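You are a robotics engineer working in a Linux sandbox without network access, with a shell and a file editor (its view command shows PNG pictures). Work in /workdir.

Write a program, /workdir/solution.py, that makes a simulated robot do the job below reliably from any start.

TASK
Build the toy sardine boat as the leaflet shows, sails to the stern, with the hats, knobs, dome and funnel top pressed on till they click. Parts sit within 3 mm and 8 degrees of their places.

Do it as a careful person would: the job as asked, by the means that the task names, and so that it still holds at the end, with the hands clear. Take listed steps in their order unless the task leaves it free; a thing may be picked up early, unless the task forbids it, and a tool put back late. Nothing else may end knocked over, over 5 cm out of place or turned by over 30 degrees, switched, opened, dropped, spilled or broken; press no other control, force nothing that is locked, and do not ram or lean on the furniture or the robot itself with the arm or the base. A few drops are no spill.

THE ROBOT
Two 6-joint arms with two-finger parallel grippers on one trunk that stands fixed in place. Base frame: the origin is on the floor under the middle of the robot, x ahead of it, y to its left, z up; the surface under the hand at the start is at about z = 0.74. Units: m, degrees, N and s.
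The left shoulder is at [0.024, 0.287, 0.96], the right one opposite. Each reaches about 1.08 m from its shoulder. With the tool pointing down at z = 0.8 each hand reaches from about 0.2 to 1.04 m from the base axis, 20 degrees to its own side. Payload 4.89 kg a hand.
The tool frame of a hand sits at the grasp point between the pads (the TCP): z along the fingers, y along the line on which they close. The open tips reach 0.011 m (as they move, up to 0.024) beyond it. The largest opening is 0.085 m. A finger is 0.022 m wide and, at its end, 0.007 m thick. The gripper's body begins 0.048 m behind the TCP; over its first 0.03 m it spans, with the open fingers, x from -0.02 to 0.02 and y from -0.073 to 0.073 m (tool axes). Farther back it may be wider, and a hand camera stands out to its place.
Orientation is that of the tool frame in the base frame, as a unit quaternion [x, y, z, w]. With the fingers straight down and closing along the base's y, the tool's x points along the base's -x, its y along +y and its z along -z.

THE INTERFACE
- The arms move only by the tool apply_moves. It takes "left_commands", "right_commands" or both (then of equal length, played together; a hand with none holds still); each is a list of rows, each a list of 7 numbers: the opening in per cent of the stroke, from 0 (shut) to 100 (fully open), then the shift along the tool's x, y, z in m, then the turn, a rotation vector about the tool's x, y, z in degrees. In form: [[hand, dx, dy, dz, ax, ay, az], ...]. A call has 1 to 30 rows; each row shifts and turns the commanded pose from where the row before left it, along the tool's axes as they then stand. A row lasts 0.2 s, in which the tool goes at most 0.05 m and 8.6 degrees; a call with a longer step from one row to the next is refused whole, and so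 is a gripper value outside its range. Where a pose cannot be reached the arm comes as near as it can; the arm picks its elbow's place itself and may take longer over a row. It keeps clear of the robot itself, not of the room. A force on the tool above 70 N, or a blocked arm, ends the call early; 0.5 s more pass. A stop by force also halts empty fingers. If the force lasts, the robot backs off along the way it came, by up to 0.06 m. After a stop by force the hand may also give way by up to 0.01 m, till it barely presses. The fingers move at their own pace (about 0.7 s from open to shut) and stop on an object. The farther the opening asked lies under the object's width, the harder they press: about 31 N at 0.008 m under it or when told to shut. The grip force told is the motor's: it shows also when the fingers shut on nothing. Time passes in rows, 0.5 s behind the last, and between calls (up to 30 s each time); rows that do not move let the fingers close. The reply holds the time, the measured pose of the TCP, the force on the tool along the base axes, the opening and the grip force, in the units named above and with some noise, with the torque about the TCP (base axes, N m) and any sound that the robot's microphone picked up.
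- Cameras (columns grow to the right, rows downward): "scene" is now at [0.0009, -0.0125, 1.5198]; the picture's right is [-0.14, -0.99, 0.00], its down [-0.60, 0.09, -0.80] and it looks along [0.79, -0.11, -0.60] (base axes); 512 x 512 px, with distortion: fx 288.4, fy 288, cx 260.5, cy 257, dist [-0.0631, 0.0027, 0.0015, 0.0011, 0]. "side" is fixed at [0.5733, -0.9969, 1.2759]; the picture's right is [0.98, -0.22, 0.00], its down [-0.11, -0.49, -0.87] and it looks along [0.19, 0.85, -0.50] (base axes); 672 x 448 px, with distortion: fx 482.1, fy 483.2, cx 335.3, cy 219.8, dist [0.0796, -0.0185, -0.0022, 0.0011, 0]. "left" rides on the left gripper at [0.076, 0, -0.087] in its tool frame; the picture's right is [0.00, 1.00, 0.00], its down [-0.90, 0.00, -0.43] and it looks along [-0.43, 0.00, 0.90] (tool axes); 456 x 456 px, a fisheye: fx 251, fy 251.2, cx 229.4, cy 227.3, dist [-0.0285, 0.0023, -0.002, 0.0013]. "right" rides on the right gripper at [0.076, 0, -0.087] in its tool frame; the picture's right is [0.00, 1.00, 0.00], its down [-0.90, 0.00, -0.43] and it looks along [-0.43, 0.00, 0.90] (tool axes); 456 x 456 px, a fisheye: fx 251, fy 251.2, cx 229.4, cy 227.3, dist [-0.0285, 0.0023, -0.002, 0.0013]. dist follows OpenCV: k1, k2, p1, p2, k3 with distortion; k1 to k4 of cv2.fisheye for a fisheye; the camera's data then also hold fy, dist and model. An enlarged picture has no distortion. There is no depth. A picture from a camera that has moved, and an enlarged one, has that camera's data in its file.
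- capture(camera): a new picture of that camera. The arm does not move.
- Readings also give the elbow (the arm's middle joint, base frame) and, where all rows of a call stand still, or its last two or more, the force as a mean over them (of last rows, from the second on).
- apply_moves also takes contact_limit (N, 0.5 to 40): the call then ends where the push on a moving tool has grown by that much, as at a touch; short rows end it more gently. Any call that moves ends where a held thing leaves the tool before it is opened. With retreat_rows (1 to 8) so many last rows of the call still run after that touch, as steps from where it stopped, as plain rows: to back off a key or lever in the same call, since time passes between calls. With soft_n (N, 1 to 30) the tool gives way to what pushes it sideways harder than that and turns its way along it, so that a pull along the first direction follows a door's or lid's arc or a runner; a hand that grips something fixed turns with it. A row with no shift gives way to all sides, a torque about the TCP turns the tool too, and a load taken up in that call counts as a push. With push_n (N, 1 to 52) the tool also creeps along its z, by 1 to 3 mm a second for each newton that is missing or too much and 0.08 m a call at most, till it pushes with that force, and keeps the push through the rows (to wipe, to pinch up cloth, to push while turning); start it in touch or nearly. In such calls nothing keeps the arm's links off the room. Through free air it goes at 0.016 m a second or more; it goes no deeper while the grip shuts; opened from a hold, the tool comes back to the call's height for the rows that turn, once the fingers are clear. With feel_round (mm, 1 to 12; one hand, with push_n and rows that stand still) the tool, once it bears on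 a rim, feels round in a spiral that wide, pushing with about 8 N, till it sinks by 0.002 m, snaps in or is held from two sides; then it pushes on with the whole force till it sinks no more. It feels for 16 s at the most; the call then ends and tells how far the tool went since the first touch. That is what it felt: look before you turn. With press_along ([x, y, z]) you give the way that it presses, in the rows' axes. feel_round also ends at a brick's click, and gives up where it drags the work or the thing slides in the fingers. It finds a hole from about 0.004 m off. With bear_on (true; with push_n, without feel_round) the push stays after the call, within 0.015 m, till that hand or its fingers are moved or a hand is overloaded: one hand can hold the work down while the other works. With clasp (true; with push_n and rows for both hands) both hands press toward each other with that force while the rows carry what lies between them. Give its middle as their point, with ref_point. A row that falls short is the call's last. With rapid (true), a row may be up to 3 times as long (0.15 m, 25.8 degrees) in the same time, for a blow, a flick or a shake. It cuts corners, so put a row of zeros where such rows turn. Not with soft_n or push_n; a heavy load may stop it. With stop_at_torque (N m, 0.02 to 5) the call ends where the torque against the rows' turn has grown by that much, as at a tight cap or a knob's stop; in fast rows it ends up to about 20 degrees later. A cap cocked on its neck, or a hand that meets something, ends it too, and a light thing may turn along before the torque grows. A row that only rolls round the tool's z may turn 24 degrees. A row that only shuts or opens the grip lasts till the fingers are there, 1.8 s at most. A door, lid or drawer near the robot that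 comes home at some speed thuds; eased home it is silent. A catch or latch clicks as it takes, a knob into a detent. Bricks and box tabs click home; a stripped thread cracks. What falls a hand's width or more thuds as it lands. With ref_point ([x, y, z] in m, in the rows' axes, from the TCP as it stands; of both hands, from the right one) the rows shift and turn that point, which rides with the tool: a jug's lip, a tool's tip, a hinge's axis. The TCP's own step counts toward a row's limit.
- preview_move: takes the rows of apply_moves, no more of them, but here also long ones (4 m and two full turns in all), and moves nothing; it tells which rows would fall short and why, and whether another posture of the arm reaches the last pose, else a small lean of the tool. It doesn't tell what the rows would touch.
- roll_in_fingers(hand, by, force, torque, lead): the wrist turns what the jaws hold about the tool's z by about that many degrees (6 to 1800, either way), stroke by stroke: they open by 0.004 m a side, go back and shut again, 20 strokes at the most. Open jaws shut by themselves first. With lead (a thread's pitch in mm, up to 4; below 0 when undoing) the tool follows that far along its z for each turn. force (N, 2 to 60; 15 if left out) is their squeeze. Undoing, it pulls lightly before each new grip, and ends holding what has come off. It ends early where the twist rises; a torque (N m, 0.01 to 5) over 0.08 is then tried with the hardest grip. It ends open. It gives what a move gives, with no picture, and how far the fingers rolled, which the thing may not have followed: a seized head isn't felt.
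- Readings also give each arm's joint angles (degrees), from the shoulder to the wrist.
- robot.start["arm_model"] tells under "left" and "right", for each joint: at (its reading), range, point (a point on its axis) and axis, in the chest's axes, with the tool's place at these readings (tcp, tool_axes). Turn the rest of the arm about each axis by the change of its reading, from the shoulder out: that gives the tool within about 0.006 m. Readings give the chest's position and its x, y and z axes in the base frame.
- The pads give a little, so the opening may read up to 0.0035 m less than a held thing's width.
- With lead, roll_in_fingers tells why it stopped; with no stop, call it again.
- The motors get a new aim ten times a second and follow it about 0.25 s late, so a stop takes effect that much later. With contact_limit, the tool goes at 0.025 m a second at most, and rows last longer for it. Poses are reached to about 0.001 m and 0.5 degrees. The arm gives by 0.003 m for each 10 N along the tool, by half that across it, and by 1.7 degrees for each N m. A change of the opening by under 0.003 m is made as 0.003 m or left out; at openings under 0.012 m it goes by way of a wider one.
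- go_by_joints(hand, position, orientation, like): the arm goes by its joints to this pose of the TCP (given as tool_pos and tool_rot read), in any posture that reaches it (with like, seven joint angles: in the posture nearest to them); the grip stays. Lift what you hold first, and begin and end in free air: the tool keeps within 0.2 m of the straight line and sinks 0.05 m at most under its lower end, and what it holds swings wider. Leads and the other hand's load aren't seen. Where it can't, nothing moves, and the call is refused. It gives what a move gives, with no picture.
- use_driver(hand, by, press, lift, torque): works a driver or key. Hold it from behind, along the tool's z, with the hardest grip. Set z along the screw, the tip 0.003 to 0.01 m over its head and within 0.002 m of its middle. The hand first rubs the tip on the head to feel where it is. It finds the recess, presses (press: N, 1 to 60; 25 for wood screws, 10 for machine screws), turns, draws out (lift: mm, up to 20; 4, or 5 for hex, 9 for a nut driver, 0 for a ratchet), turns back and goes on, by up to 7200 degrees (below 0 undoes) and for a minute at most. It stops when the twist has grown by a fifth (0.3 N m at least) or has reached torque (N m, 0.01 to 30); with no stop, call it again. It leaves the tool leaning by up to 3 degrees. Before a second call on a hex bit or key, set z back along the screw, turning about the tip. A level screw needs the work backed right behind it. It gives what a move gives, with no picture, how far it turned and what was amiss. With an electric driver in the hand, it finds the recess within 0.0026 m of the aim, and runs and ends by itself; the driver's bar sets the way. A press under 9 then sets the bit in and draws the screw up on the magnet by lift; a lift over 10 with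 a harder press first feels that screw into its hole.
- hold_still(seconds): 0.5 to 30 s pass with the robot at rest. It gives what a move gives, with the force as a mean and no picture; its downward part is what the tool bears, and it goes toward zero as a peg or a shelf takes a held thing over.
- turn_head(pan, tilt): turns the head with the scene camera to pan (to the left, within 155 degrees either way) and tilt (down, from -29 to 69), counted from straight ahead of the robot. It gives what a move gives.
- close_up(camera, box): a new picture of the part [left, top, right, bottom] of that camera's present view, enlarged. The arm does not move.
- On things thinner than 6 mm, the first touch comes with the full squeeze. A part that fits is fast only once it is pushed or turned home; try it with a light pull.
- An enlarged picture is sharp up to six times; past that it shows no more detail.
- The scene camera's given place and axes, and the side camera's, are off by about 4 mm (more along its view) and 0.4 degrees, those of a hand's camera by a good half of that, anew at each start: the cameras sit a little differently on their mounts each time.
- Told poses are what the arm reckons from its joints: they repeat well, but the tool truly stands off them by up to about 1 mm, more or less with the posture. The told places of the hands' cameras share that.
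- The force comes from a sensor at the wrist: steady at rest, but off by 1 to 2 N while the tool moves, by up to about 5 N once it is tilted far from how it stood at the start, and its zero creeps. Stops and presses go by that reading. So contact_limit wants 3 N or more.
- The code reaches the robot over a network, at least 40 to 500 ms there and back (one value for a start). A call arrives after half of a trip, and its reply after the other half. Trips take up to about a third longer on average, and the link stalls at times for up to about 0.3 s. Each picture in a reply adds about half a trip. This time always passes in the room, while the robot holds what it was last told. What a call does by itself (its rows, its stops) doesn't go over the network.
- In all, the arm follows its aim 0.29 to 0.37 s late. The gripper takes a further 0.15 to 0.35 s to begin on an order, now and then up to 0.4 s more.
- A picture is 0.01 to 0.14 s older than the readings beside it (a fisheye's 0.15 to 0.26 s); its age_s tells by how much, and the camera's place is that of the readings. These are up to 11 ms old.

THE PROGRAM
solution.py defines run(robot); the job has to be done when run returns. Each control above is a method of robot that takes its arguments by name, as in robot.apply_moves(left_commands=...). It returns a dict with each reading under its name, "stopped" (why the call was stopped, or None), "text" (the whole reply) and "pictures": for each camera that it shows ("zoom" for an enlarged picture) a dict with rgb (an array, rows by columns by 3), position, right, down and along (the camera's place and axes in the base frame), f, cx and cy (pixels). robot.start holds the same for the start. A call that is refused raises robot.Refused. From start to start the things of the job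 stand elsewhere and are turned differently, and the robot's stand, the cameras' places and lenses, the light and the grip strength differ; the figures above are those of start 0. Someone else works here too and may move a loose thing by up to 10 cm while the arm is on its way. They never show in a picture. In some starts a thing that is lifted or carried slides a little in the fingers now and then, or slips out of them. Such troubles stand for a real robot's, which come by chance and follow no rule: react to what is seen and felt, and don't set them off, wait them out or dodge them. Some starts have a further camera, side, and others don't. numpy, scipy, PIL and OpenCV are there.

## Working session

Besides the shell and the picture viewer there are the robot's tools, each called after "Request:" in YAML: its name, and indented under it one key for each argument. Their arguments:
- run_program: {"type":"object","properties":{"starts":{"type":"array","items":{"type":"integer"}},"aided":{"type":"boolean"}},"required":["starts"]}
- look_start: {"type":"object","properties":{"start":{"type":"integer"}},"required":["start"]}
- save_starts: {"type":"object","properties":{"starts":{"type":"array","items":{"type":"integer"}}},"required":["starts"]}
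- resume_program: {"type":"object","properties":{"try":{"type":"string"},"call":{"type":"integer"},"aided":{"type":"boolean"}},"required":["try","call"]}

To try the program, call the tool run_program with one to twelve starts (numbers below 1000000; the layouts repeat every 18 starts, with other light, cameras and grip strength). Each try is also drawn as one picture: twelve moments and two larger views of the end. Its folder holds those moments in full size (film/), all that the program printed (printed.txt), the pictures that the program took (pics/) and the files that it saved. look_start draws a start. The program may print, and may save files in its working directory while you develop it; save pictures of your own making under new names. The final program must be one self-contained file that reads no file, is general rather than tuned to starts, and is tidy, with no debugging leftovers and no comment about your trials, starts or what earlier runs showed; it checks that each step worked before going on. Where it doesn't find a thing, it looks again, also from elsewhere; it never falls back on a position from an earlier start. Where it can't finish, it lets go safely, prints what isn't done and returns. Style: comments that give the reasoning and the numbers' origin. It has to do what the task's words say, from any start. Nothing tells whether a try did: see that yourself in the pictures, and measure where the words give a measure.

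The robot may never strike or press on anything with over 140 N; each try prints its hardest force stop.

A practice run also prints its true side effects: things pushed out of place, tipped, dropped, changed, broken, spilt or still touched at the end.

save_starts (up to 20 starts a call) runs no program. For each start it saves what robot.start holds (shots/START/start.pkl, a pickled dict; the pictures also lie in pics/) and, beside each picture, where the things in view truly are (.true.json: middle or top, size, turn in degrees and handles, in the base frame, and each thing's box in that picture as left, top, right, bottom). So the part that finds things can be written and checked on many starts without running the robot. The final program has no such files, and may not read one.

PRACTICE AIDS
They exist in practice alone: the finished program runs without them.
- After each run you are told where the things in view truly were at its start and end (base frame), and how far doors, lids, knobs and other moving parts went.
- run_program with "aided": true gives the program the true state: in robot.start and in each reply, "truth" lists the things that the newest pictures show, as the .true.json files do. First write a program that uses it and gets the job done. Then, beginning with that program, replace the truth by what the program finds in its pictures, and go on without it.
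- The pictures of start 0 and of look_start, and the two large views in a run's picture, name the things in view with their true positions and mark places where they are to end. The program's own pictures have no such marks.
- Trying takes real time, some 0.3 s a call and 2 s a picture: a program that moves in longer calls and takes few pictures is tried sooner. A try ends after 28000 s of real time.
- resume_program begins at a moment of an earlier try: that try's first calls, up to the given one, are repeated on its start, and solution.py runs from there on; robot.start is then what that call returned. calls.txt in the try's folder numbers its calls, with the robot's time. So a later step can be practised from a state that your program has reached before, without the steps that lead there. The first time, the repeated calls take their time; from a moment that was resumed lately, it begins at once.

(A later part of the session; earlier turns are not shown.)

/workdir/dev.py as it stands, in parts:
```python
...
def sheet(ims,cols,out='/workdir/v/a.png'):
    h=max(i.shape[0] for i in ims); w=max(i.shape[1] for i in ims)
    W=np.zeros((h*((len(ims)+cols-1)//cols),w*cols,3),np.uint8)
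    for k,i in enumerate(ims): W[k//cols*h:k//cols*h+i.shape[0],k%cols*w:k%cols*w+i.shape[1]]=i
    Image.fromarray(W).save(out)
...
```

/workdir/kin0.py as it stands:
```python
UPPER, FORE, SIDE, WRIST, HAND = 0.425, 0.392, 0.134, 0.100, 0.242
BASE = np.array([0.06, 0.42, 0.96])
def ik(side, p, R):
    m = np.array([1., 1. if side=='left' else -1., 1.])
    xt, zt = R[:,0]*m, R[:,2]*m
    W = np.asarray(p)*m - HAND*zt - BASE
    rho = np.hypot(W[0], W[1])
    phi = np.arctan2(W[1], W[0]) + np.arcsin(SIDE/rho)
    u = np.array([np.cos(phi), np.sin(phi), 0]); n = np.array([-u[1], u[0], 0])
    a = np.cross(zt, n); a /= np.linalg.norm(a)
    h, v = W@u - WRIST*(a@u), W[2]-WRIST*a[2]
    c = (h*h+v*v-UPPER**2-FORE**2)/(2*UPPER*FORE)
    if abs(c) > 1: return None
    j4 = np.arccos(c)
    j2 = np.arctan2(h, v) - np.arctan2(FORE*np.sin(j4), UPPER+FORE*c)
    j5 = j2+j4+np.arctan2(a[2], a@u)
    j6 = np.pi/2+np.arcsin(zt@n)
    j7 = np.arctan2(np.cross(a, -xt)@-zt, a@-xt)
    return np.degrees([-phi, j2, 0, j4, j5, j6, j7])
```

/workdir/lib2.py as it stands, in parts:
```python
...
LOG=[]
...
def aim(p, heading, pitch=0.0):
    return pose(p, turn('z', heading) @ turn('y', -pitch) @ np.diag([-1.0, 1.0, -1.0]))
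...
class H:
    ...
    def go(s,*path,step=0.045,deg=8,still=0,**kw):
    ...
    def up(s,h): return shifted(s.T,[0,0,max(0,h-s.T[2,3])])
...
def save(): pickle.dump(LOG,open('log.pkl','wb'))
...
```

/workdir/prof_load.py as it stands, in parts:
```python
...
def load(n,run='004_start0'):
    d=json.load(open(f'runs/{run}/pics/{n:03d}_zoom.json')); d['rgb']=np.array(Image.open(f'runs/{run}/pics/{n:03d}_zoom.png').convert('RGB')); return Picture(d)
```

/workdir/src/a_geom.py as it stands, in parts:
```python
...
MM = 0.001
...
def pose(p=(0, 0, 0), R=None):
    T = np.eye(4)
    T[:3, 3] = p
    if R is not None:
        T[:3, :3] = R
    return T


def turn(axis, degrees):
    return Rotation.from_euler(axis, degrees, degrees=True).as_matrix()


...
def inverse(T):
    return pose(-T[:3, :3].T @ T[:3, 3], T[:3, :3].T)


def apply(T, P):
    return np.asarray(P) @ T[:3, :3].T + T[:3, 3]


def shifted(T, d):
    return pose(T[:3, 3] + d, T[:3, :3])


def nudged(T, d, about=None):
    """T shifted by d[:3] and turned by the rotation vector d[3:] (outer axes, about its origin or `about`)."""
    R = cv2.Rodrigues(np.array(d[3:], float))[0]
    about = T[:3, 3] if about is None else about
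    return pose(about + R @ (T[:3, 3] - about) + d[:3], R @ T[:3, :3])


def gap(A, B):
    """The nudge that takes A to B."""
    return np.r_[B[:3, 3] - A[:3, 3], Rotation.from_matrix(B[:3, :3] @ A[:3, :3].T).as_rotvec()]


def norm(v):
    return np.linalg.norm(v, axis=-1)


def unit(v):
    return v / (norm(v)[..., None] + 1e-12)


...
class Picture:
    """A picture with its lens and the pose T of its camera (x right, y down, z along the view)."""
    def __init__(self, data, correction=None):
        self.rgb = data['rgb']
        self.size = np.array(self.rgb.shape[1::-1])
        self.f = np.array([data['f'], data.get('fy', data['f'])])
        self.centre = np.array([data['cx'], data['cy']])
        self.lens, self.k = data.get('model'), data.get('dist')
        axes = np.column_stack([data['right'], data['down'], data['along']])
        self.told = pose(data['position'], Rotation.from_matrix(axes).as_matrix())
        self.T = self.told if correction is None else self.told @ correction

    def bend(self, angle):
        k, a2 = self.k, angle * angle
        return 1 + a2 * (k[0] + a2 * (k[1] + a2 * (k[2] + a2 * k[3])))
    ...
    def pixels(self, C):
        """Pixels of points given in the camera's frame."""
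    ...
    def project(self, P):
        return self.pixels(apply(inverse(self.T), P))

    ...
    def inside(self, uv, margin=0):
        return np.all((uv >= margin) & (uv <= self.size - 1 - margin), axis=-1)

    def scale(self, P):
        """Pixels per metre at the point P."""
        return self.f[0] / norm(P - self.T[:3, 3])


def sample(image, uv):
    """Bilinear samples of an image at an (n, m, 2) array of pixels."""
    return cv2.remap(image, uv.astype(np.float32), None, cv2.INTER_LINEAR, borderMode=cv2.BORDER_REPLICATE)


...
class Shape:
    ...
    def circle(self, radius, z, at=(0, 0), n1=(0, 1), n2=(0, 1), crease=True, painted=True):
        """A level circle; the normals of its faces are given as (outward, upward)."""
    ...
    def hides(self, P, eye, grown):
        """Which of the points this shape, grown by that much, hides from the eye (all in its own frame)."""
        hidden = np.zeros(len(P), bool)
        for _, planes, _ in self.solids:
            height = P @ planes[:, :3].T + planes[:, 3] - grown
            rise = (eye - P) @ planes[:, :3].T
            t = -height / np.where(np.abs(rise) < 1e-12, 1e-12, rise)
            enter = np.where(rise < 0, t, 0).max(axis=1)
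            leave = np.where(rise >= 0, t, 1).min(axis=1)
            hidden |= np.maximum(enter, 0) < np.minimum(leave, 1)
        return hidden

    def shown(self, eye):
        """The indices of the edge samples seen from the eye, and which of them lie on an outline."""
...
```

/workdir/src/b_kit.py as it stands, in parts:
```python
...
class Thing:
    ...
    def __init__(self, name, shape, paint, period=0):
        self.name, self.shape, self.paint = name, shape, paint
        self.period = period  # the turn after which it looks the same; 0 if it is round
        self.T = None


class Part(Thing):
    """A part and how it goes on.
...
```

View /workdir/v/a.png

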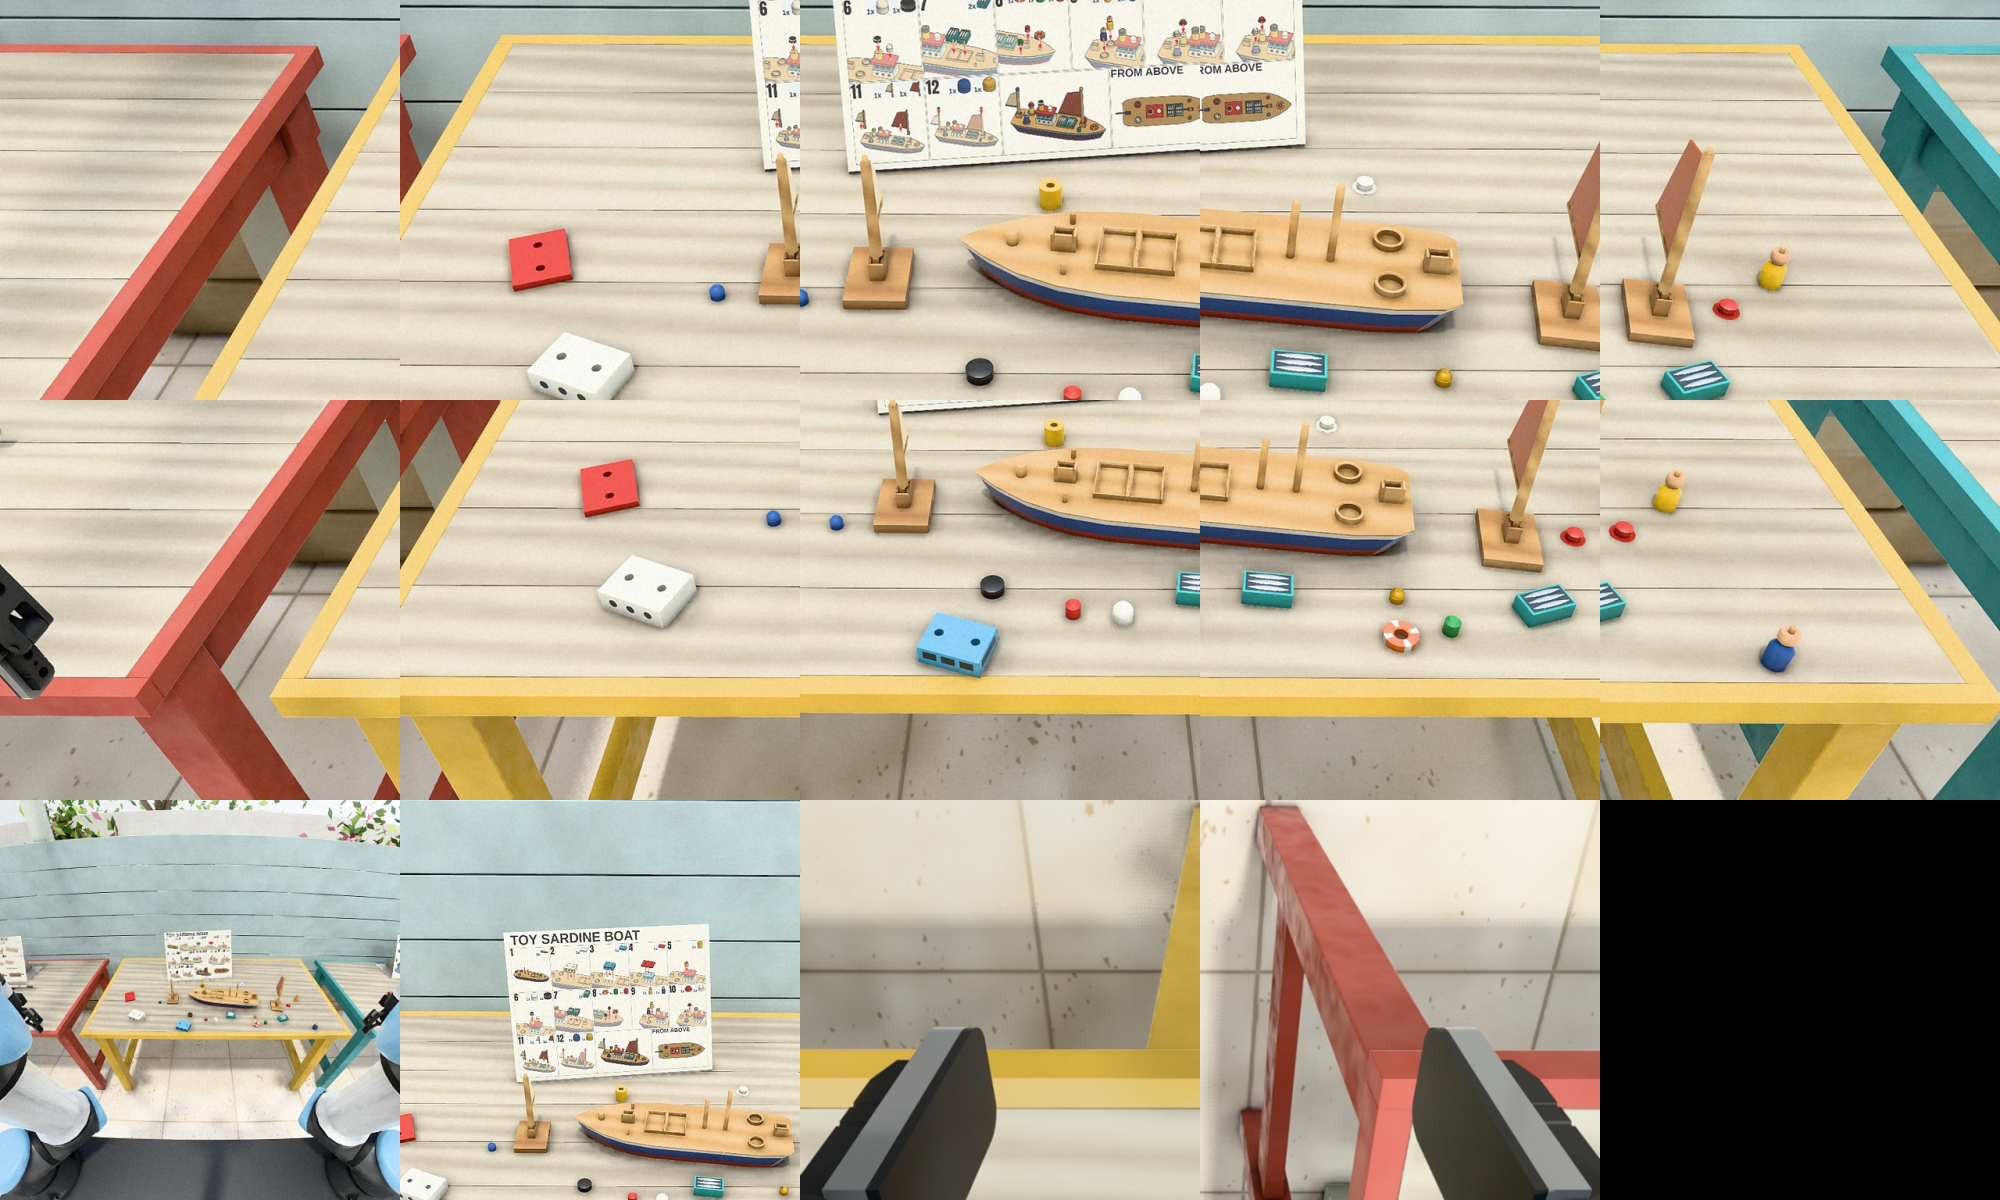

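```bash
cd /workdir && cat > survey_lib.py <<'EOF'
def run(robot):
    hs=[H(robot,s) for s in ('left','right')]
    def zoom(cam,box,name,**k):
        z=robot.close_up(camera=cam,box=[int(b) for b in box])['pictures']['zoom']; LOG.append(dict(name=name,cam=cam,pic=z,**k)); return z
    for h,s in zip(hs,(1,-1)):
        h.go(h.up(1.0),aim([0.42,0.6*s,1.0],0),still=2)
        for box in ((65,220,185,340),(274,220,394,340)): zoom(h.side,box,'pad',open=h.open,T=h.T)
    robot.turn_head(pan=0,tilt=42)
    p=robot.capture(camera='scene')['pictures']['scene']; LOG.append(dict(name='wide',pic=p)); P=Picture(p)
    for y in np.arange(0.72,-0.62,-0.33):
        X=np.array([0.8,y,0.76]); uv=P.project(X); half=max(43,P.scale(X)*0.21)
        zoom('scene',np.r_[uv-half,uv+half].round(),'tile')
    X=np.array([1.0,0.05,0.85]); uv=P.project(X); half=P.scale(X)*0.45
    zoom('scene',np.r_[uv-half,uv+half].round(),'back')
    save()
EOF
cat src/a_geom.py kin0.py lib2.py survey_lib.py > solution.py; cat > t1.py <<'EOF'
from dev import *
for s in list(range(18))+[1000,54321]:
    d=pickle.load(open(f'shots/{s}/start.pkl','rb')); o=[]
    for side in ('left','right'):
        T=pose(d[side+'_tool_pos'],Rotation.from_quat(d[side+'_tool_rot']).as_matrix()); M=inverse(T)@Picture(d['pictures'][side]).T
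        o+=list(gap(pose((0.0758, 0, -0.0869), turn('y', -25.48) @ turn('z', 90)),M)*[1e3,1e3,1e3,57.3,57.3,57.3])
    if s in (0,1,2,3,1000,54321) or np.abs(o).max()>1: print(s,np.array(o))
EOF
python3 t1.py
```

```text
0 [ 0.    0.7   0.   -0.05 -0.1  -0.01  0.2  -0.73  0.3  -0.07 -0.1  -0.1 ]
1 [-0.1  -0.3  -0.1   0.07  0.04 -0.08 -0.7   0.5   0.    0.05  0.04 -0.03]
2 [ 0.5   0.4   0.1   0.02 -0.   -0.   -0.3  -0.35  0.2  -0.02  0.02  0.01]
3 [ 0.1  -0.55  0.1  -0.    0.01 -0.05 -0.37  0.63 -0.15  0.   -0.    0.02]
1000 [ 0.2   0.2   0.2   0.05  0.02  0.01 -0.6  -1.05 -0.1   0.01  0.04 -0.09]
54321 [ 0.43  0.02  0.35  0.05  0.08 -0.09 -0.5  -0.6   0.2   0.02  0.04 -0.02]
```

Request:
run_program:
  starts: [180,181,182,183,184,185,186,187,188]

```text
start 180: the program ran to its end; ended at 12 s after 14 calls; force stops 0; side effects: none; picture: runs/014_start180/film.png
truly, at the start (base frame, m): boat hull middle [0.863, -0.107, 0.805], turned 82.0 degrees; boat cabin middle [0.729, 0.347, 0.752], turned -113.0 degrees; boat wheelhouse middle [0.661, 0.097, 0.751], turned 71.0 degrees; wheelhouse roof middle [0.894, 0.432, 0.744], turned 19.0 degrees; boat funnel middle [0.998, 0.005, 0.753], turned 25.0 degrees; red boat lamp middle [0.711, -0.015, 0.749], turned -17.0 degrees; green boat lamp middle [0.69, -0.321, 0.749], turned 142.0 degrees; boat lifebuoy middle [0.68, -0.27, 0.744], turned -89.0 degrees; sardine block middle [0.738, -0.147, 0.749], turned -7.0 degrees; sardine block middle [0.717, -0.418, 0.749], turned 18.0 degrees; toy skipper middle [0.654, -0.565, 0.764], turned 73.0 degrees; toy deckhand middle [0.866, -0.541, 0.764], turned 128.0 degrees; main sail middle [0.866, -0.419, 0.844], turned 171.0 degrees; mizzen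 sail middle [0.896, 0.172, 0.82], turned 180.0 degrees; funnel top middle [0.744, 0.068, 0.746], turned 173.0 degrees; radar dome middle [0.706, -0.065, 0.751], turned -72.0 degrees
truly, at the end (base frame, m): boat hull middle [0.863, -0.107, 0.805], turned 82.0 degrees; boat cabin middle [0.729, 0.347, 0.752], turned -113.0 degrees; boat wheelhouse middle [0.661, 0.097, 0.751], turned 71.0 degrees; wheelhouse roof middle [0.894, 0.432, 0.744], turned 19.0 degrees; boat funnel middle [0.998, 0.005, 0.753], turned 25.0 degrees; red boat lamp middle [0.711, -0.015, 0.749], turned -17.0 degrees; green boat lamp middle [0.69, -0.321, 0.749], turned 142.0 degrees; boat lifebuoy middle [0.68, -0.27, 0.744], turned -89.0 degrees; sardine block middle [0.738, -0.147, 0.749], turned -7.0 degrees; sardine block middle [0.717, -0.418, 0.749], turned 18.0 degrees; toy skipper middle [0.654, -0.565, 0.764], turned 73.0 degrees; toy deckhand middle [0.866, -0.541, 0.764], turned 128.0 degrees; main sail middle [0.866, -0.419, 0.844], turned 171.0 degrees; mizzen sail middle [0.896, 0.172, 0.82], turned 180.0 degrees; funnel top middle [0.744, 0.068, 0.746], turned 173.0 degrees; radar dome middle [0.706, -0.065, 0.751], turned -72.0 degrees

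start 181: the program ran to its end; ended at 10 s after 14 calls; force stops 0; side effects: none; picture: runs/014_start181/film.png
truly, at the start (base frame, m): boat hull middle [0.925, -0.091, 0.805], turned -83.0 degrees; boat cabin middle [0.708, 0.332, 0.752], turned 102.0 degrees; boat wheelhouse middle [0.921, 0.407, 0.751], turned -106.0 degrees; wheelhouse roof middle [0.722, 0.124, 0.744], turned 42.0 degrees; boat funnel middle [0.777, 0.364, 0.753], turned -176.0 degrees; red boat lamp middle [0.988, 0.199, 0.749], turned 94.0 degrees; green boat lamp middle [0.689, -0.168, 0.749], turned 4.0 degrees; boat lifebuoy middle [0.746, -0.251, 0.744], turned 68.0 degrees; sardine block middle [0.746, -0.022, 0.749], turned 101.0 degrees; sardine block middle [0.644, -0.263, 0.749], turned 85.0 degrees; toy skipper middle [0.855, -0.557, 0.764], turned 147.0 degrees; toy deckhand middle [0.675, -0.551, 0.764], turned 44.0 degrees; main sail middle [0.805, -0.368, 0.844], turned -161.0 degrees; mizzen sail middle [0.856, 0.271, 0.82], turned 172.0 degrees; funnel top middle [0.718, 0.416, 0.746], turned -116.0 degrees; radar dome middle [0.793, 0.199, 0.751], turned -70.0 degrees
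truly, at the end (base frame, m): boat hull middle [0.925, -0.091, 0.805], turned -83.0 degrees; boat cabin middle [0.708, 0.332, 0.752], turned 102.0 degrees; boat wheelhouse middle [0.921, 0.407, 0.751], turned -106.0 degrees; wheelhouse roof middle [0.722, 0.124, 0.744], turned 42.0 degrees; boat funnel middle [0.777, 0.364, 0.753], turned -176.0 degrees; red boat lamp middle [0.988, 0.199, 0.749], turned 94.0 degrees; green boat lamp middle [0.689, -0.168, 0.749], turned 4.0 degrees; boat lifebuoy middle [0.746, -0.251, 0.744], turned 68.0 degrees; sardine block middle [0.746, -0.022, 0.749], turned 101.0 degrees; sardine block middle [0.644, -0.263, 0.749], turned 85.0 degrees; toy skipper middle [0.855, -0.557, 0.764], turned 147.0 degrees; toy deckhand middle [0.675, -0.551, 0.764], turned 44.0 degrees; main sail middle [0.805, -0.368, 0.844], turned -161.0 degrees; mizzen sail middle [0.856, 0.271, 0.82], turned 172.0 degrees; funnel top middle [0.718, 0.416, 0.746], turned -116.0 degrees; radar dome middle [0.793, 0.199, 0.751], turned -70.0 degrees

start 182: the program ran to its end; ended at 10 s after 14 calls; force stops 0; side effects: none; picture: runs/014_start182/film.png
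truly, at the start (base frame, m): boat hull middle [0.905, 0.232, 0.805], turned 92.0 degrees; boat cabin middle [0.674, 0.704, 0.752], turned 74.0 degrees; boat wheelhouse middle [0.983, 0.598, 0.751], turned -141.0 degrees; wheelhouse roof middle [0.788, 0.605, 0.744], turned 21.0 degrees; boat funnel middle [0.751, 0.201, 0.753], turned -106.0 degrees; red boat lamp middle [0.762, 0.51, 0.749], turned 144.0 degrees; green boat lamp middle [0.71, 0.035, 0.749], turned 115.0 degrees; boat lifebuoy middle [0.736, 0.415, 0.744], turned 64.0 degrees; sardine block middle [0.974, -0.088, 0.749], turned -83.0 degrees; sardine block middle [0.774, 0.283, 0.749], turned 12.0 degrees; toy skipper middle [0.673, -0.02, 0.764], turned -117.0 degrees; toy deckhand middle [1.005, -0.013, 0.764], turned 160.0 degrees; main sail middle [0.864, -0.107, 0.844], turned 175.0 degrees; mizzen sail middle [0.863, 0.493, 0.82], turned 176.0 degrees; funnel top middle [0.654, 0.491, 0.746], turned -120.0 degrees; radar dome middle [0.746, 0.153, 0.751], turned 20.0 degrees
truly, at the end (base frame, m): boat hull middle [0.905, 0.232, 0.805], turned 92.0 degrees; boat cabin middle [0.674, 0.704, 0.752], turned 74.0 degrees; boat wheelhouse middle [0.983, 0.598, 0.751], turned -141.0 degrees; wheelhouse roof middle [0.788, 0.605, 0.744], turned 21.0 degrees; boat funnel middle [0.751, 0.201, 0.753], turned -106.0 degrees; red boat lamp middle [0.762, 0.51, 0.749], turned 144.0 degrees; green boat lamp middle [0.71, 0.035, 0.749], turned 115.0 degrees; boat lifebuoy middle [0.736, 0.415, 0.744], turned 64.0 degrees; sardine block middle [0.974, -0.088, 0.749], turned -83.0 degrees; sardine block middle [0.774, 0.283, 0.749], turned 12.0 degrees; toy skipper middle [0.673, -0.02, 0.764],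 turned -117.0 degrees; toy deckhand middle [1.005, -0.013, 0.764], turned 160.0 degrees; main sail middle [0.864, -0.107, 0.844], turned 175.0 degrees; mizzen sail middle [0.863, 0.493, 0.82], turned 176.0 degrees; funnel top middle [0.654, 0.491, 0.746], turned -120.0 degrees; radar dome middle [0.746, 0.153, 0.751], turned 20.0 degrees

start 183: the program ran to its end; ended at 9 s after 14 calls; force stops 0; side effects: none; picture: runs/014_start183/film.png
truly, at the start (base frame, m): boat hull middle [0.888, 0.025, 0.805], turned -89.0 degrees; boat cabin middle [0.707, 0.128, 0.752], turned 107.0 degrees; boat wheelhouse middle [1.009, 0.388, 0.751], turned 171.0 degrees; wheelhouse roof middle [0.873, 0.449, 0.744], turned -142.0 degrees; boat funnel middle [0.757, 0.265, 0.753], turned 158.0 degrees; red boat lamp middle [0.675, -0.049, 0.749], turned -149.0 degrees; green boat lamp middle [0.741, -0.301, 0.749], turned -166.0 degrees; boat lifebuoy middle [0.724, -0.093, 0.744], turned -25.0 degrees; sardine block middle [0.988, -0.272, 0.749], turned -11.0 degrees; sardine block middle [0.686, -0.311, 0.749], turned 100.0 degrees; toy skipper middle [0.658, -0.189, 0.764], turned 71.0 degrees; toy deckhand middle [0.745, -0.369, 0.764], turned -28.0 degrees; main sail middle [0.875, -0.321, 0.844], turned 173.0 degrees; mizzen sail middle [0.823, 0.336, 0.82], turned 170.0 degrees; funnel top middle [0.91, 0.288, 0.746], turned -135.0 degrees; radar dome middle [0.74, 0.036, 0.751], turned -176.0 degrees
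truly, at the end (base frame, m): boat hull middle [0.888, 0.025, 0.805], turned -89.0 degrees; boat cabin middle [0.707, 0.128, 0.752], turned 107.0 degrees; boat wheelhouse middle [1.009, 0.388, 0.751], turned 171.0 degrees; wheelhouse roof middle [0.873, 0.449, 0.744], turned -142.0 degrees; boat funnel middle [0.757, 0.265, 0.753], turned 158.0 degrees; red boat lamp middle [0.675, -0.049, 0.749], turned -149.0 degrees; green boat lamp middle [0.741, -0.301, 0.749], turned -166.0 degrees; boat lifebuoy middle [0.724, -0.093, 0.744], turned -25.0 degrees; sardine block middle [0.988, -0.272, 0.749], turned -11.0 degrees; sardine block middle [0.686, -0.311, 0.749], turned 100.0 degrees; toy skipper middle [0.658, -0.189, 0.764], turned 71.0 degrees; toy deckhand middle [0.745, -0.369, 0.764], turned -28.0 degrees; main sail middle [0.875, -0.321, 0.844], turned 173.0 degrees; mizzen sail middle [0.823, 0.336, 0.82], turned 170.0 degrees; funnel top middle [0.91, 0.288, 0.746], turned -135.0 degrees; radar dome middle [0.74, 0.036, 0.751], turned -176.0 degrees

start 184: the program ran to its end; ended at 9 s after 14 calls; force stops 0; side effects: none; picture: runs/014_start184/film.png
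truly, at the start (base frame, m): boat hull middle [0.872, -0.046, 0.805], turned -92.0 degrees; boat cabin middle [0.672, 0.266, 0.752], turned -50.0 degrees; boat wheelhouse middle [0.69, 0.384, 0.751], turned 27.0 degrees; wheelhouse roof middle [0.81, 0.384, 0.744], turned 166.0 degrees; boat funnel middle [0.868, 0.525, 0.753], turned 102.0 degrees; red boat lamp middle [0.736, -0.125, 0.749], turned -18.0 degrees; green boat lamp middle [0.69, 0.01, 0.749], turned -22.0 degrees; boat lifebuoy middle [0.762, 0.006, 0.744], turned 1.0 degrees; sardine block middle [0.706, -0.193, 0.749], turned -111.0 degrees; sardine block middle [0.745, 0.089, 0.749], turned 63.0 degrees; toy skipper middle [0.93, -0.479, 0.764], turned 68.0 degrees; toy deckhand middle [0.803, -0.41, 0.764], turned -174.0 degrees; main sail middle [0.992, -0.382, 0.844], turned -157.0 degrees; mizzen sail middle [0.877, 0.275, 0.82], turned 167.0 degrees; funnel top middle [0.899, 0.204, 0.746], turned -67.0 degrees; radar dome middle [0.669, 0.156, 0.751], turned 16.0 degrees
truly, at the end (base frame, m): boat hull middle [0.872, -0.046, 0.805], turned -92.0 degrees; boat cabin middle [0.672, 0.266, 0.752], turned -50.0 degrees; boat wheelhouse middle [0.69, 0.384, 0.751], turned 27.0 degrees; wheelhouse roof middle [0.81, 0.384, 0.744], turned 166.0 degrees; boat funnel middle [0.868, 0.525, 0.753], turned 102.0 degrees; red boat lamp middle [0.736, -0.125, 0.749], turned -18.0 degrees; green boat lamp middle [0.69, 0.01, 0.749], turned -22.0 degrees; boat lifebuoy middle [0.762, 0.006, 0.744], turned 1.0 degrees; sardine block middle [0.706, -0.193, 0.749], turned -111.0 degrees; sardine block middle [0.745, 0.089, 0.749], turned 63.0 degrees; toy skipper middle [0.93, -0.479, 0.764], turned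 68.0 degrees; toy deckhand middle [0.803, -0.41, 0.764], turned -174.0 degrees; main sail middle [0.992, -0.382, 0.844], turned -157.0 degrees; mizzen sail middle [0.877, 0.275, 0.82], turned 167.0 degrees; funnel top middle [0.899, 0.204, 0.746], turned -67.0 degrees; radar dome middle [0.669, 0.156, 0.751], turned 16.0 degrees

start 185: the program ran to its end; ended at 9 s after 14 calls; force stops 0; side effects: none; picture: runs/014_start185/film.png
truly, at the start (base frame, m): boat hull middle [0.93, 0.043, 0.805], turned -94.0 degrees; boat cabin middle [0.924, 0.461, 0.752], turned 37.0 degrees; boat wheelhouse middle [0.745, 0.29, 0.751], turned -156.0 degrees; wheelhouse roof middle [0.67, 0.422, 0.744], turned -164.0 degrees; boat funnel middle [0.735, 0.212, 0.753], turned -44.0 degrees; red boat lamp middle [0.85, 0.374, 0.749], turned 131.0 degrees; green boat lamp middle [0.797, 0.158, 0.749], turned -164.0 degrees; boat lifebuoy middle [0.738, 0.156, 0.744], turned 1.0 degrees; sardine block middle [0.754, -0.364, 0.749], turned 159.0 degrees; sardine block middle [0.954, -0.239, 0.749], turned 154.0 degrees; toy skipper middle [0.759, 0.057, 0.764], turned 175.0 degrees; toy deckhand middle [0.722, -0.051, 0.764], turned -26.0 degrees; main sail middle [0.788, -0.28, 0.844], turned 149.0 degrees; mizzen sail middle [0.973, 0.352, 0.82], turned -176.0 degrees; funnel top middle [0.679, 0.163, 0.746], turned 5.0 degrees; radar dome middle [0.807, -0.091, 0.751], turned -54.0 degrees
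truly, at the end (base frame, m): boat hull middle [0.93, 0.043, 0.805], turned -94.0 degrees; boat cabin middle [0.924, 0.461, 0.752], turned 37.0 degrees; boat wheelhouse middle [0.745, 0.29, 0.751], turned -156.0 degrees; wheelhouse roof middle [0.67, 0.422, 0.744], turned -164.0 degrees; boat funnel middle [0.735, 0.212, 0.753], turned -44.0 degrees; red boat lamp middle [0.85, 0.374, 0.749], turned 131.0 degrees; green boat lamp middle [0.797, 0.158, 0.749], turned -164.0 degrees; boat lifebuoy middle [0.738, 0.156, 0.744], turned 1.0 degrees; sardine block middle [0.754, -0.364, 0.749], turned 159.0 degrees; sardine block middle [0.954, -0.239, 0.749], turned 154.0 degrees; toy skipper middle [0.759, 0.057, 0.764], turned 175.0 degrees; toy deckhand middle [0.722, -0.051, 0.764], turned -26.0 degrees; main sail middle [0.788, -0.28, 0.844], turned 149.0 degrees; mizzen sail middle [0.973, 0.352, 0.82], turned -176.0 degrees; funnel top middle [0.679, 0.163, 0.746], turned 5.0 degrees; radar dome middle [0.807, -0.091, 0.751], turned -54.0 degrees

start 186: the program ran to its end; ended at 13 s after 14 calls; force stops 0; side effects: none; picture: runs/014_start186/film.png
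truly, at the start (base frame, m): boat hull middle [0.893, 0.074, 0.805], turned -91.0 degrees; boat cabin middle [0.711, 0.509, 0.752], turned -117.0 degrees; boat wheelhouse middle [1.052, 0.423, 0.751], turned -125.0 degrees; wheelhouse roof middle [0.707, 0.119, 0.744], turned 24.0 degrees; boat funnel middle [0.798, 0.53, 0.753], turned 31.0 degrees; red boat lamp middle [0.686, 0.244, 0.749], turned -136.0 degrees; green boat lamp middle [0.768, -0.066, 0.749], turned -114.0 degrees; boat lifebuoy middle [0.737, -0.015, 0.744], turned -110.0 degrees; sardine block middle [0.837, -0.257, 0.749], turned 91.0 degrees; sardine block middle [0.801, -0.192, 0.749], turned 79.0 degrees; toy skipper middle [0.717, -0.279, 0.764], turned 11.0 degrees; toy deckhand middle [0.801, 0.006, 0.764], turned 1.0 degrees; main sail middle [0.938, -0.354, 0.844], turned -157.0 degrees; mizzen sail middle [0.852, 0.354, 0.82], turned 167.0 degrees; funnel top middle [0.751, 0.217, 0.746], turned -112.0 degrees; radar dome middle [0.773, 0.429, 0.751], turned 34.0 degrees
truly, at the end (base frame, m): boat hull middle [0.893, 0.074, 0.805], turned -91.0 degrees; boat cabin middle [0.711, 0.509, 0.752], turned -117.0 degrees; boat wheelhouse middle [1.052, 0.423, 0.751], turned -125.0 degrees; wheelhouse roof middle [0.707, 0.119, 0.744], turned 24.0 degrees; boat funnel middle [0.798, 0.53, 0.753], turned 31.0 degrees; red boat lamp middle [0.686, 0.244, 0.749], turned -136.0 degrees; green boat lamp middle [0.768, -0.066, 0.749], turned -114.0 degrees; boat lifebuoy middle [0.737, -0.015, 0.744], turned -110.0 degrees; sardine block middle [0.837, -0.257, 0.749], turned 91.0 degrees; sardine block middle [0.801, -0.192, 0.749], turned 79.0 degrees; toy skipper middle [0.717, -0.279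, 0.764], turned 11.0 degrees; toy deckhand middle [0.801, 0.006, 0.764], turned 1.0 degrees; main sail middle [0.938, -0.354, 0.844], turned -157.0 degrees; mizzen sail middle [0.852, 0.354, 0.82], turned 167.0 degrees; funnel top middle [0.751, 0.217, 0.746], turned -112.0 degrees; radar dome middle [0.773, 0.429, 0.751], turned 34.0 degrees

start 187: the program ran to its end; ended at 12 s after 14 calls; force stops 0; side effects: none; picture: runs/014_start187/film.png
truly, at the start (base frame, m): boat hull middle [0.947, 0.143, 0.805], turned 93.0 degrees; boat cabin middle [0.746, 0.524, 0.752], turned 15.0 degrees; boat wheelhouse middle [0.719, 0.385, 0.751], turned 159.0 degrees; wheelhouse roof middle [0.858, 0.529, 0.744], turned -153.0 degrees; boat funnel middle [0.794, 0.038, 0.753], turned -8.0 degrees; red boat lamp middle [0.802, 0.213, 0.749], turned -21.0 degrees; green boat lamp middle [0.716, 0.237, 0.749], turned 41.0 degrees; boat lifebuoy middle [0.717, 0.142, 0.744], turned -93.0 degrees; sardine block middle [0.84, -0.131, 0.749], turned 39.0 degrees; sardine block middle [0.905, -0.335, 0.749], turned -27.0 degrees; toy skipper middle [0.778, -0.406, 0.764], turned -157.0 degrees; toy deckhand middle [0.84, 0.121, 0.764], turned 35.0 degrees; main sail middle [1.012, -0.182, 0.844], turned 145.0 degrees; mizzen sail middle [0.878, 0.403, 0.82], turned 168.0 degrees; funnel top middle [0.747, 0.62, 0.746], turned -88.0 degrees; radar dome middle [0.705, 0.307, 0.751], turned 86.0 degrees
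truly, at the end (base frame, m): boat hull middle [0.947, 0.143, 0.805], turned 93.0 degrees; boat cabin middle [0.746, 0.524, 0.752], turned 15.0 degrees; boat wheelhouse middle [0.719, 0.385, 0.751], turned 159.0 degrees; wheelhouse roof middle [0.858, 0.529, 0.744], turned -153.0 degrees; boat funnel middle [0.794, 0.038, 0.753], turned -8.0 degrees; red boat lamp middle [0.802, 0.213, 0.749], turned -21.0 degrees; green boat lamp middle [0.716, 0.237, 0.749], turned 41.0 degrees; boat lifebuoy middle [0.717, 0.142, 0.744], turned -93.0 degrees; sardine block middle [0.84, -0.131, 0.749], turned 39.0 degrees; sardine block middle [0.905, -0.335, 0.749], turned -27.0 degrees; toy skipper middle [0.778, -0.406, 0.764], turned -157.0 degrees; toy deckhand middle [0.84, 0.121, 0.764], turned 35.0 degrees; main sail middle [1.012, -0.182, 0.844], turned 145.0 degrees; mizzen sail middle [0.878, 0.403, 0.82], turned 168.0 degrees; funnel top middle [0.747, 0.62, 0.746], turned -88.0 degrees; radar dome middle [0.705, 0.307, 0.751], turned 86.0 degrees

start 188: the program ran to its end; ended at 15 s after 14 calls; force stops 0; side effects: none; picture: runs/014_start188/film.png
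truly, at the start (base frame, m): boat hull middle [0.902, 0.122, 0.805], turned -94.0 degrees; boat cabin middle [0.719, 0.438, 0.752], turned 173.0 degrees; boat wheelhouse middle [0.721, 0.152, 0.751], turned -113.0 degrees; wheelhouse roof middle [0.704, 0.275, 0.744], turned 45.0 degrees; boat funnel middle [0.735, 0.565, 0.753], turned 170.0 degrees; red boat lamp middle [0.788, 0.375, 0.749], turned 111.0 degrees; green boat lamp middle [0.659, 0.135, 0.749], turned -127.0 degrees; boat lifebuoy middle [0.701, 0.03, 0.744], turned 31.0 degrees; sardine block middle [0.734, -0.271, 0.749], turned 13.0 degrees; sardine block middle [0.711, -0.075, 0.749], turned 152.0 degrees; toy skipper middle [0.797, -0.006, 0.764], turned -29.0 degrees; toy deckhand middle [0.72, -0.368, 0.764], turned -37.0 degrees; main sail middle [0.938, -0.174, 0.844], turned 170.0 degrees; mizzen sail middle [0.855, 0.447, 0.82], turned 159.0 degrees; funnel top middle [0.913, 0.527, 0.746], turned 176.0 degrees; radar dome middle [0.679, 0.373, 0.751], turned -72.0 degrees
truly, at the end (base frame, m): boat hull middle [0.902, 0.122, 0.805], turned -94.0 degrees; boat cabin middle [0.719, 0.438, 0.752], turned 173.0 degrees; boat wheelhouse middle [0.721, 0.152, 0.751], turned -113.0 degrees; wheelhouse roof middle [0.704, 0.275, 0.744], turned 45.0 degrees; boat funnel middle [0.735, 0.565, 0.753], turned 170.0 degrees; red boat lamp middle [0.788, 0.375, 0.749], turned 111.0 degrees; green boat lamp middle [0.659, 0.135, 0.749], turned -127.0 degrees; boat lifebuoy middle [0.701, 0.03, 0.744], turned 31.0 degrees; sardine block middle [0.734, -0.271, 0.749], turned 13.0 degrees; sardine block middle [0.711, -0.075, 0.749], turned 152.0 degrees; toy skipper middle [0.797, -0.006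, 0.764], turned -29.0 degrees; toy deckhand middle [0.72, -0.368, 0.764], turned -37.0 degrees; main sail middle [0.938, -0.174, 0.844], turned 170.0 degrees; mizzen sail middle [0.855, 0.447, 0.82], turned 159.0 degrees; funnel top middle [0.913, 0.527, 0.746], turned 176.0 degrees; radar dome middle [0.679, 0.373, 0.751], turned -72.0 degrees
```

```bash
cd /workdir && cat > src/d_fit.py <<'EOF'


# ---------------------------------------------------------------------------
# Fitting a shape to a picture's edges
# ---------------------------------------------------------------------------

def colours(picture):
    """The picture in Lab, with the colour channels weighted up: shadows change them less than lightness."""
    if picture.lab is None:
        picture.lab = cv2.cvtColor(picture.rgb.astype(np.float32) / 255, cv2.COLOR_RGB2Lab) * np.float32([1, 1.3, 1.3])
    return picture.lab


def unhidden(picture, thing, P):
    """Which of the points lie in the picture, and behind nothing that is known to stand in the way."""
    local = apply(inverse(picture.T), P)
    seen = (local[:, 2] > 0.02) & picture.inside(picture.pixels(local), 3)
    for other, T in picture.screens:
        if other is not thing and seen.any():
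            back = inverse(T)
            seen[seen] = ~other.shape.hides(apply(back, P[seen]), apply(back, picture.T[:3, 3]), other.slack)
    return seen


def edges_seen(picture, thing, T):
    """The thing's edge samples in view: their points in its own frame, their pixels and their normals."""
    index, _ = thing.shape.shown(apply(inverse(T), picture.T[:3, 3]))
    E = thing.shape.edges[index]
    E = E[unhidden(picture, thing, apply(T, E[:, :3]))]
    uv = picture.project(apply(T, E[:, :3]))
    along = unit(picture.project(apply(T, E[:, :3] + 0.1 * MM * E[:, 3:6])) - uv)
    return E[:, :3], uv, along[:, ::-1] * (-1, 1)


def nearest_edges(smooth, uv, normals, reach):
    """How far along each normal the likeliest edge lies (px), and how clear it is (0 to 1)."""
    s = np.arange(-int(2 * reach) - 3, int(2 * reach) + 4) / 2
    line = uv[:, None] + s[:, None] * normals[:, None]
    sideways = (normals[:, ::-1] * (1, -1))[:, None]
    profile = sum(sample(smooth, line + k * sideways) for k in (-1.5, 0, 1.5)) / 3
    step, s = norm(profile[:, 2:] - profile[:, :-2]), s[2:-2]
    before, here, after = step[:, :-2], step[:, 1:-1], step[:, 2:]
    merit = np.where((here >= before) & (here > after), np.sqrt(here) * np.exp(-0.5 * (s / (0.6 * reach)) ** 2), 0)
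    best = np.arange(len(uv)), merit.argmax(axis=1)
    a, b, c = before[best], here[best], after[best]
    offset = s[best[1]] + np.clip(0.25 * (a - c) / np.minimum(a - 2 * b + c, -1e-6), -0.25, 0.25)
    return offset, np.clip((b - 0.7) / 2.5, 0, 1) * (merit[best] > 0)  # grain makes steps of about 0.7


def refine(pictures, thing, start, spread, axes=np.eye(3), about=None, reach=1.5 * MM, begin=None):
    """The pose near `start` that lays the thing's edges on the pictures', and the share of them found there.

    `spread` is the doubt about `start`: mm along and degrees round `axes`, turning about `about`.
    The edges are first sought within `reach` of where the pose `begin` (else `start`) puts them.
    """
    about = start[:3, 3] if about is None else about
    basis = np.kron(np.eye(2), axes) * np.r_[np.array(spread[:3]) * MM, np.radians(spread[3:])]

    def moved(d):
        return nudged(start, basis @ d, about)

    d = np.zeros(6)
    if begin is not None:
        change = gap(start, begin)
        change[:3] = apply(begin @ inverse(start), about) - about
        d = np.linalg.solve(basis, change)
    smooth = [cv2.GaussianBlur(colours(picture), (0, 0), 0.9) for picture in pictures]
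    support = 0.0
    for share in (1, 0.7, 0.45, 0.3, 0.2, 0):
        T, terms = moved(d), []
        for picture, image in zip(pictures, smooth):
            P, uv, normals = edges_seen(picture, thing, T)
            if len(P) < 12:
                continue
            scale = picture.scale(apply(T, P.mean(axis=0)))
            width = max(2.0, share * reach * scale)
            offset, clarity = nearest_edges(image, uv, normals, width)
            slope = np.column_stack([np.sum((picture.project(apply(moved(d + e), P)) - uv) * normals, axis=1)
                                     for e in 1e-3 * np.eye(6)]) / 1e-3
            # Neighbouring samples err alike, so a picture counts as 40 samples, each good to 0.1 mm or 0.4 px.
            weight = min(1, 40 / len(P)) / max(0.1 * MM * scale, 0.4, width / 5) ** 2
            terms.append((slope, offset, clarity, np.full(len(P), weight), np.full(len(P), width / 3.5),
                          np.full(len(P), max(1.0, 0.25 * MM * scale))))
        if not terms:
            return start, 0.0
        slope, offset, clarity, weight, soft, near = (np.concatenate(column) for column in zip(*terms))
        step = np.zeros(6)
        for _ in range(6):
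            w = weight * clarity / (1 + ((offset - slope @ step) / soft) ** 2)
            step = np.linalg.solve(slope.T @ (slope * w[:, None]) + np.eye(6), slope.T @ (w * offset) - d)
        d = d + step
        support = np.mean(np.sqrt(clarity) * (np.abs(offset - slope @ step) < near))
    return moved(d), support


def edge_directions(picture, blur):
    """Per pixel, the direction of the edge as (cos, sin) of twice its angle; near 0 where there is none."""
    if blur not in picture.directions:
        image = cv2.GaussianBlur(colours(picture), (0, 0), blur)
        gx, gy = (cv2.Sobel(image, -1, *order, scale=blur / 8) for order in ((1, 0), (0, 1)))
        xx, yy, xy = (np.sum(a * b, axis=2) for a, b in ((gx, gx), (gy, gy), (gx, gy)))
        level_ = xx + yy + 0.5 * cv2.GaussianBlur(xx + yy, (0, 0), 2 * blur) + 0.5
        picture.directions[blur] = np.dstack([xx - yy, 2 * xy]) / level_[..., None]
    return picture.directions[blur]


def search(picture, thing, poses, reach, step, axes=np.eye(3)[:2], count=3):
    """Slide each pose over a grid along two axes; give the few placings whose edges agree best with the picture."""
    n = int(reach / step)
    grid = np.stack(np.meshgrid(*[np.arange(-n, n + 1) * step] * 2), axis=-1).reshape(-1, 2) @ axes
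    blur = float(np.clip(np.round(0.8 * step * picture.scale(poses[0][:3, 3])), 1, 8))
    field, found = edge_directions(picture, blur), []
    for T in poses:
        P, _, normals = edges_seen(picture, thing, T)
        if len(P) < 12:
            continue
        chosen = np.linspace(0, len(P) - 1, min(len(P), 120)).astype(int)
        (nx, ny), uv = normals[chosen].T, picture.project(apply(T, P[chosen]) + grid[:, None])
        agreement = np.sum(sample(field, uv) * np.column_stack([nx * nx - ny * ny, 2 * nx * ny]), axis=2)
        score = np.mean(agreement * picture.inside(uv), axis=1).reshape(2 * n + 1, -1)
        for i in np.flatnonzero(score == ndimage.maximum_filter(score, 5)):
            found.append((score.flat[i], shifted(T, grid[i])))
    return [T for _, T in sorted(found, key=lambda item: -item[0])[:count]]
EOF
python3 - <<'EOF'
s=open('/workdir/src/a_geom.py').read()
s=s.replace("""        self.T = self.told if correction is None else self.told @ correction
""","""        self.T = self.told if correction is None else self.told @ correction
        self.screens = []  # (thing, pose) of whatever may stand in the way
        self.lab, self.directions = None, {}
""")
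s=s.replace("""        hidden = np.zeros(len(P), bool)
        for _, planes, _ in self.solids:
            height""","""        hidden = np.zeros(len(P), bool)
        sight = unit(P - eye)
        for corners, planes, _ in self.solids:
            middle = corners.mean(axis=0)
            if norm(np.cross(sight, middle - eye)).min(initial=1) > norm(corners - middle).max() + 2 * abs(grown):
                continue
            height""")
open('/workdir/src/a_geom.py','w').write(s)
s=open('/workdir/src/b_kit.py').read()
s=s.replace("""        self.T = None

""","""        self.T = None
        self.slack = 0.7 * MM  # how far its outline may lie from where it is thought to be

""",1)
open('/workdir/src/b_kit.py','w').write(s)
EOF
cat >> dev.py <<'EOF'
def overlay(pic,items,k=1):
    im=cv2.resize(pic.rgb,None,fx=k,fy=k,interpolation=cv2.INTER_CUBIC)
    for j,(thing,T) in enumerate(items):
        P,uv,n=edges_seen(pic,thing,T)
        for p in uv: cv2.circle(im,tuple(np.round(((p+0.5)*k-0.5)*16).astype(int)),12,((255,0,255),(0,255,255),(0,255,0))[j%3],-1,cv2.LINE_AA,4)
    return im
D6=np.array([1e3,1e3,1e3,57.296,57.296,57.296])
EOF
cat > t1.py <<'EOF'
from dev import *
ims=[]
for s in range(180,189):
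    L=pickle.load(open(f'runs/014_start{s}/log.pkl','rb'))
    ims+=[L[-1]['pic']['rgb']]
sheet(ims+[cv2.resize(L[i]['pic']['rgb'],(512,512)) for i in (0,1,3)],4)
EOF
python3 t1.py
```

```text
(no output)
```

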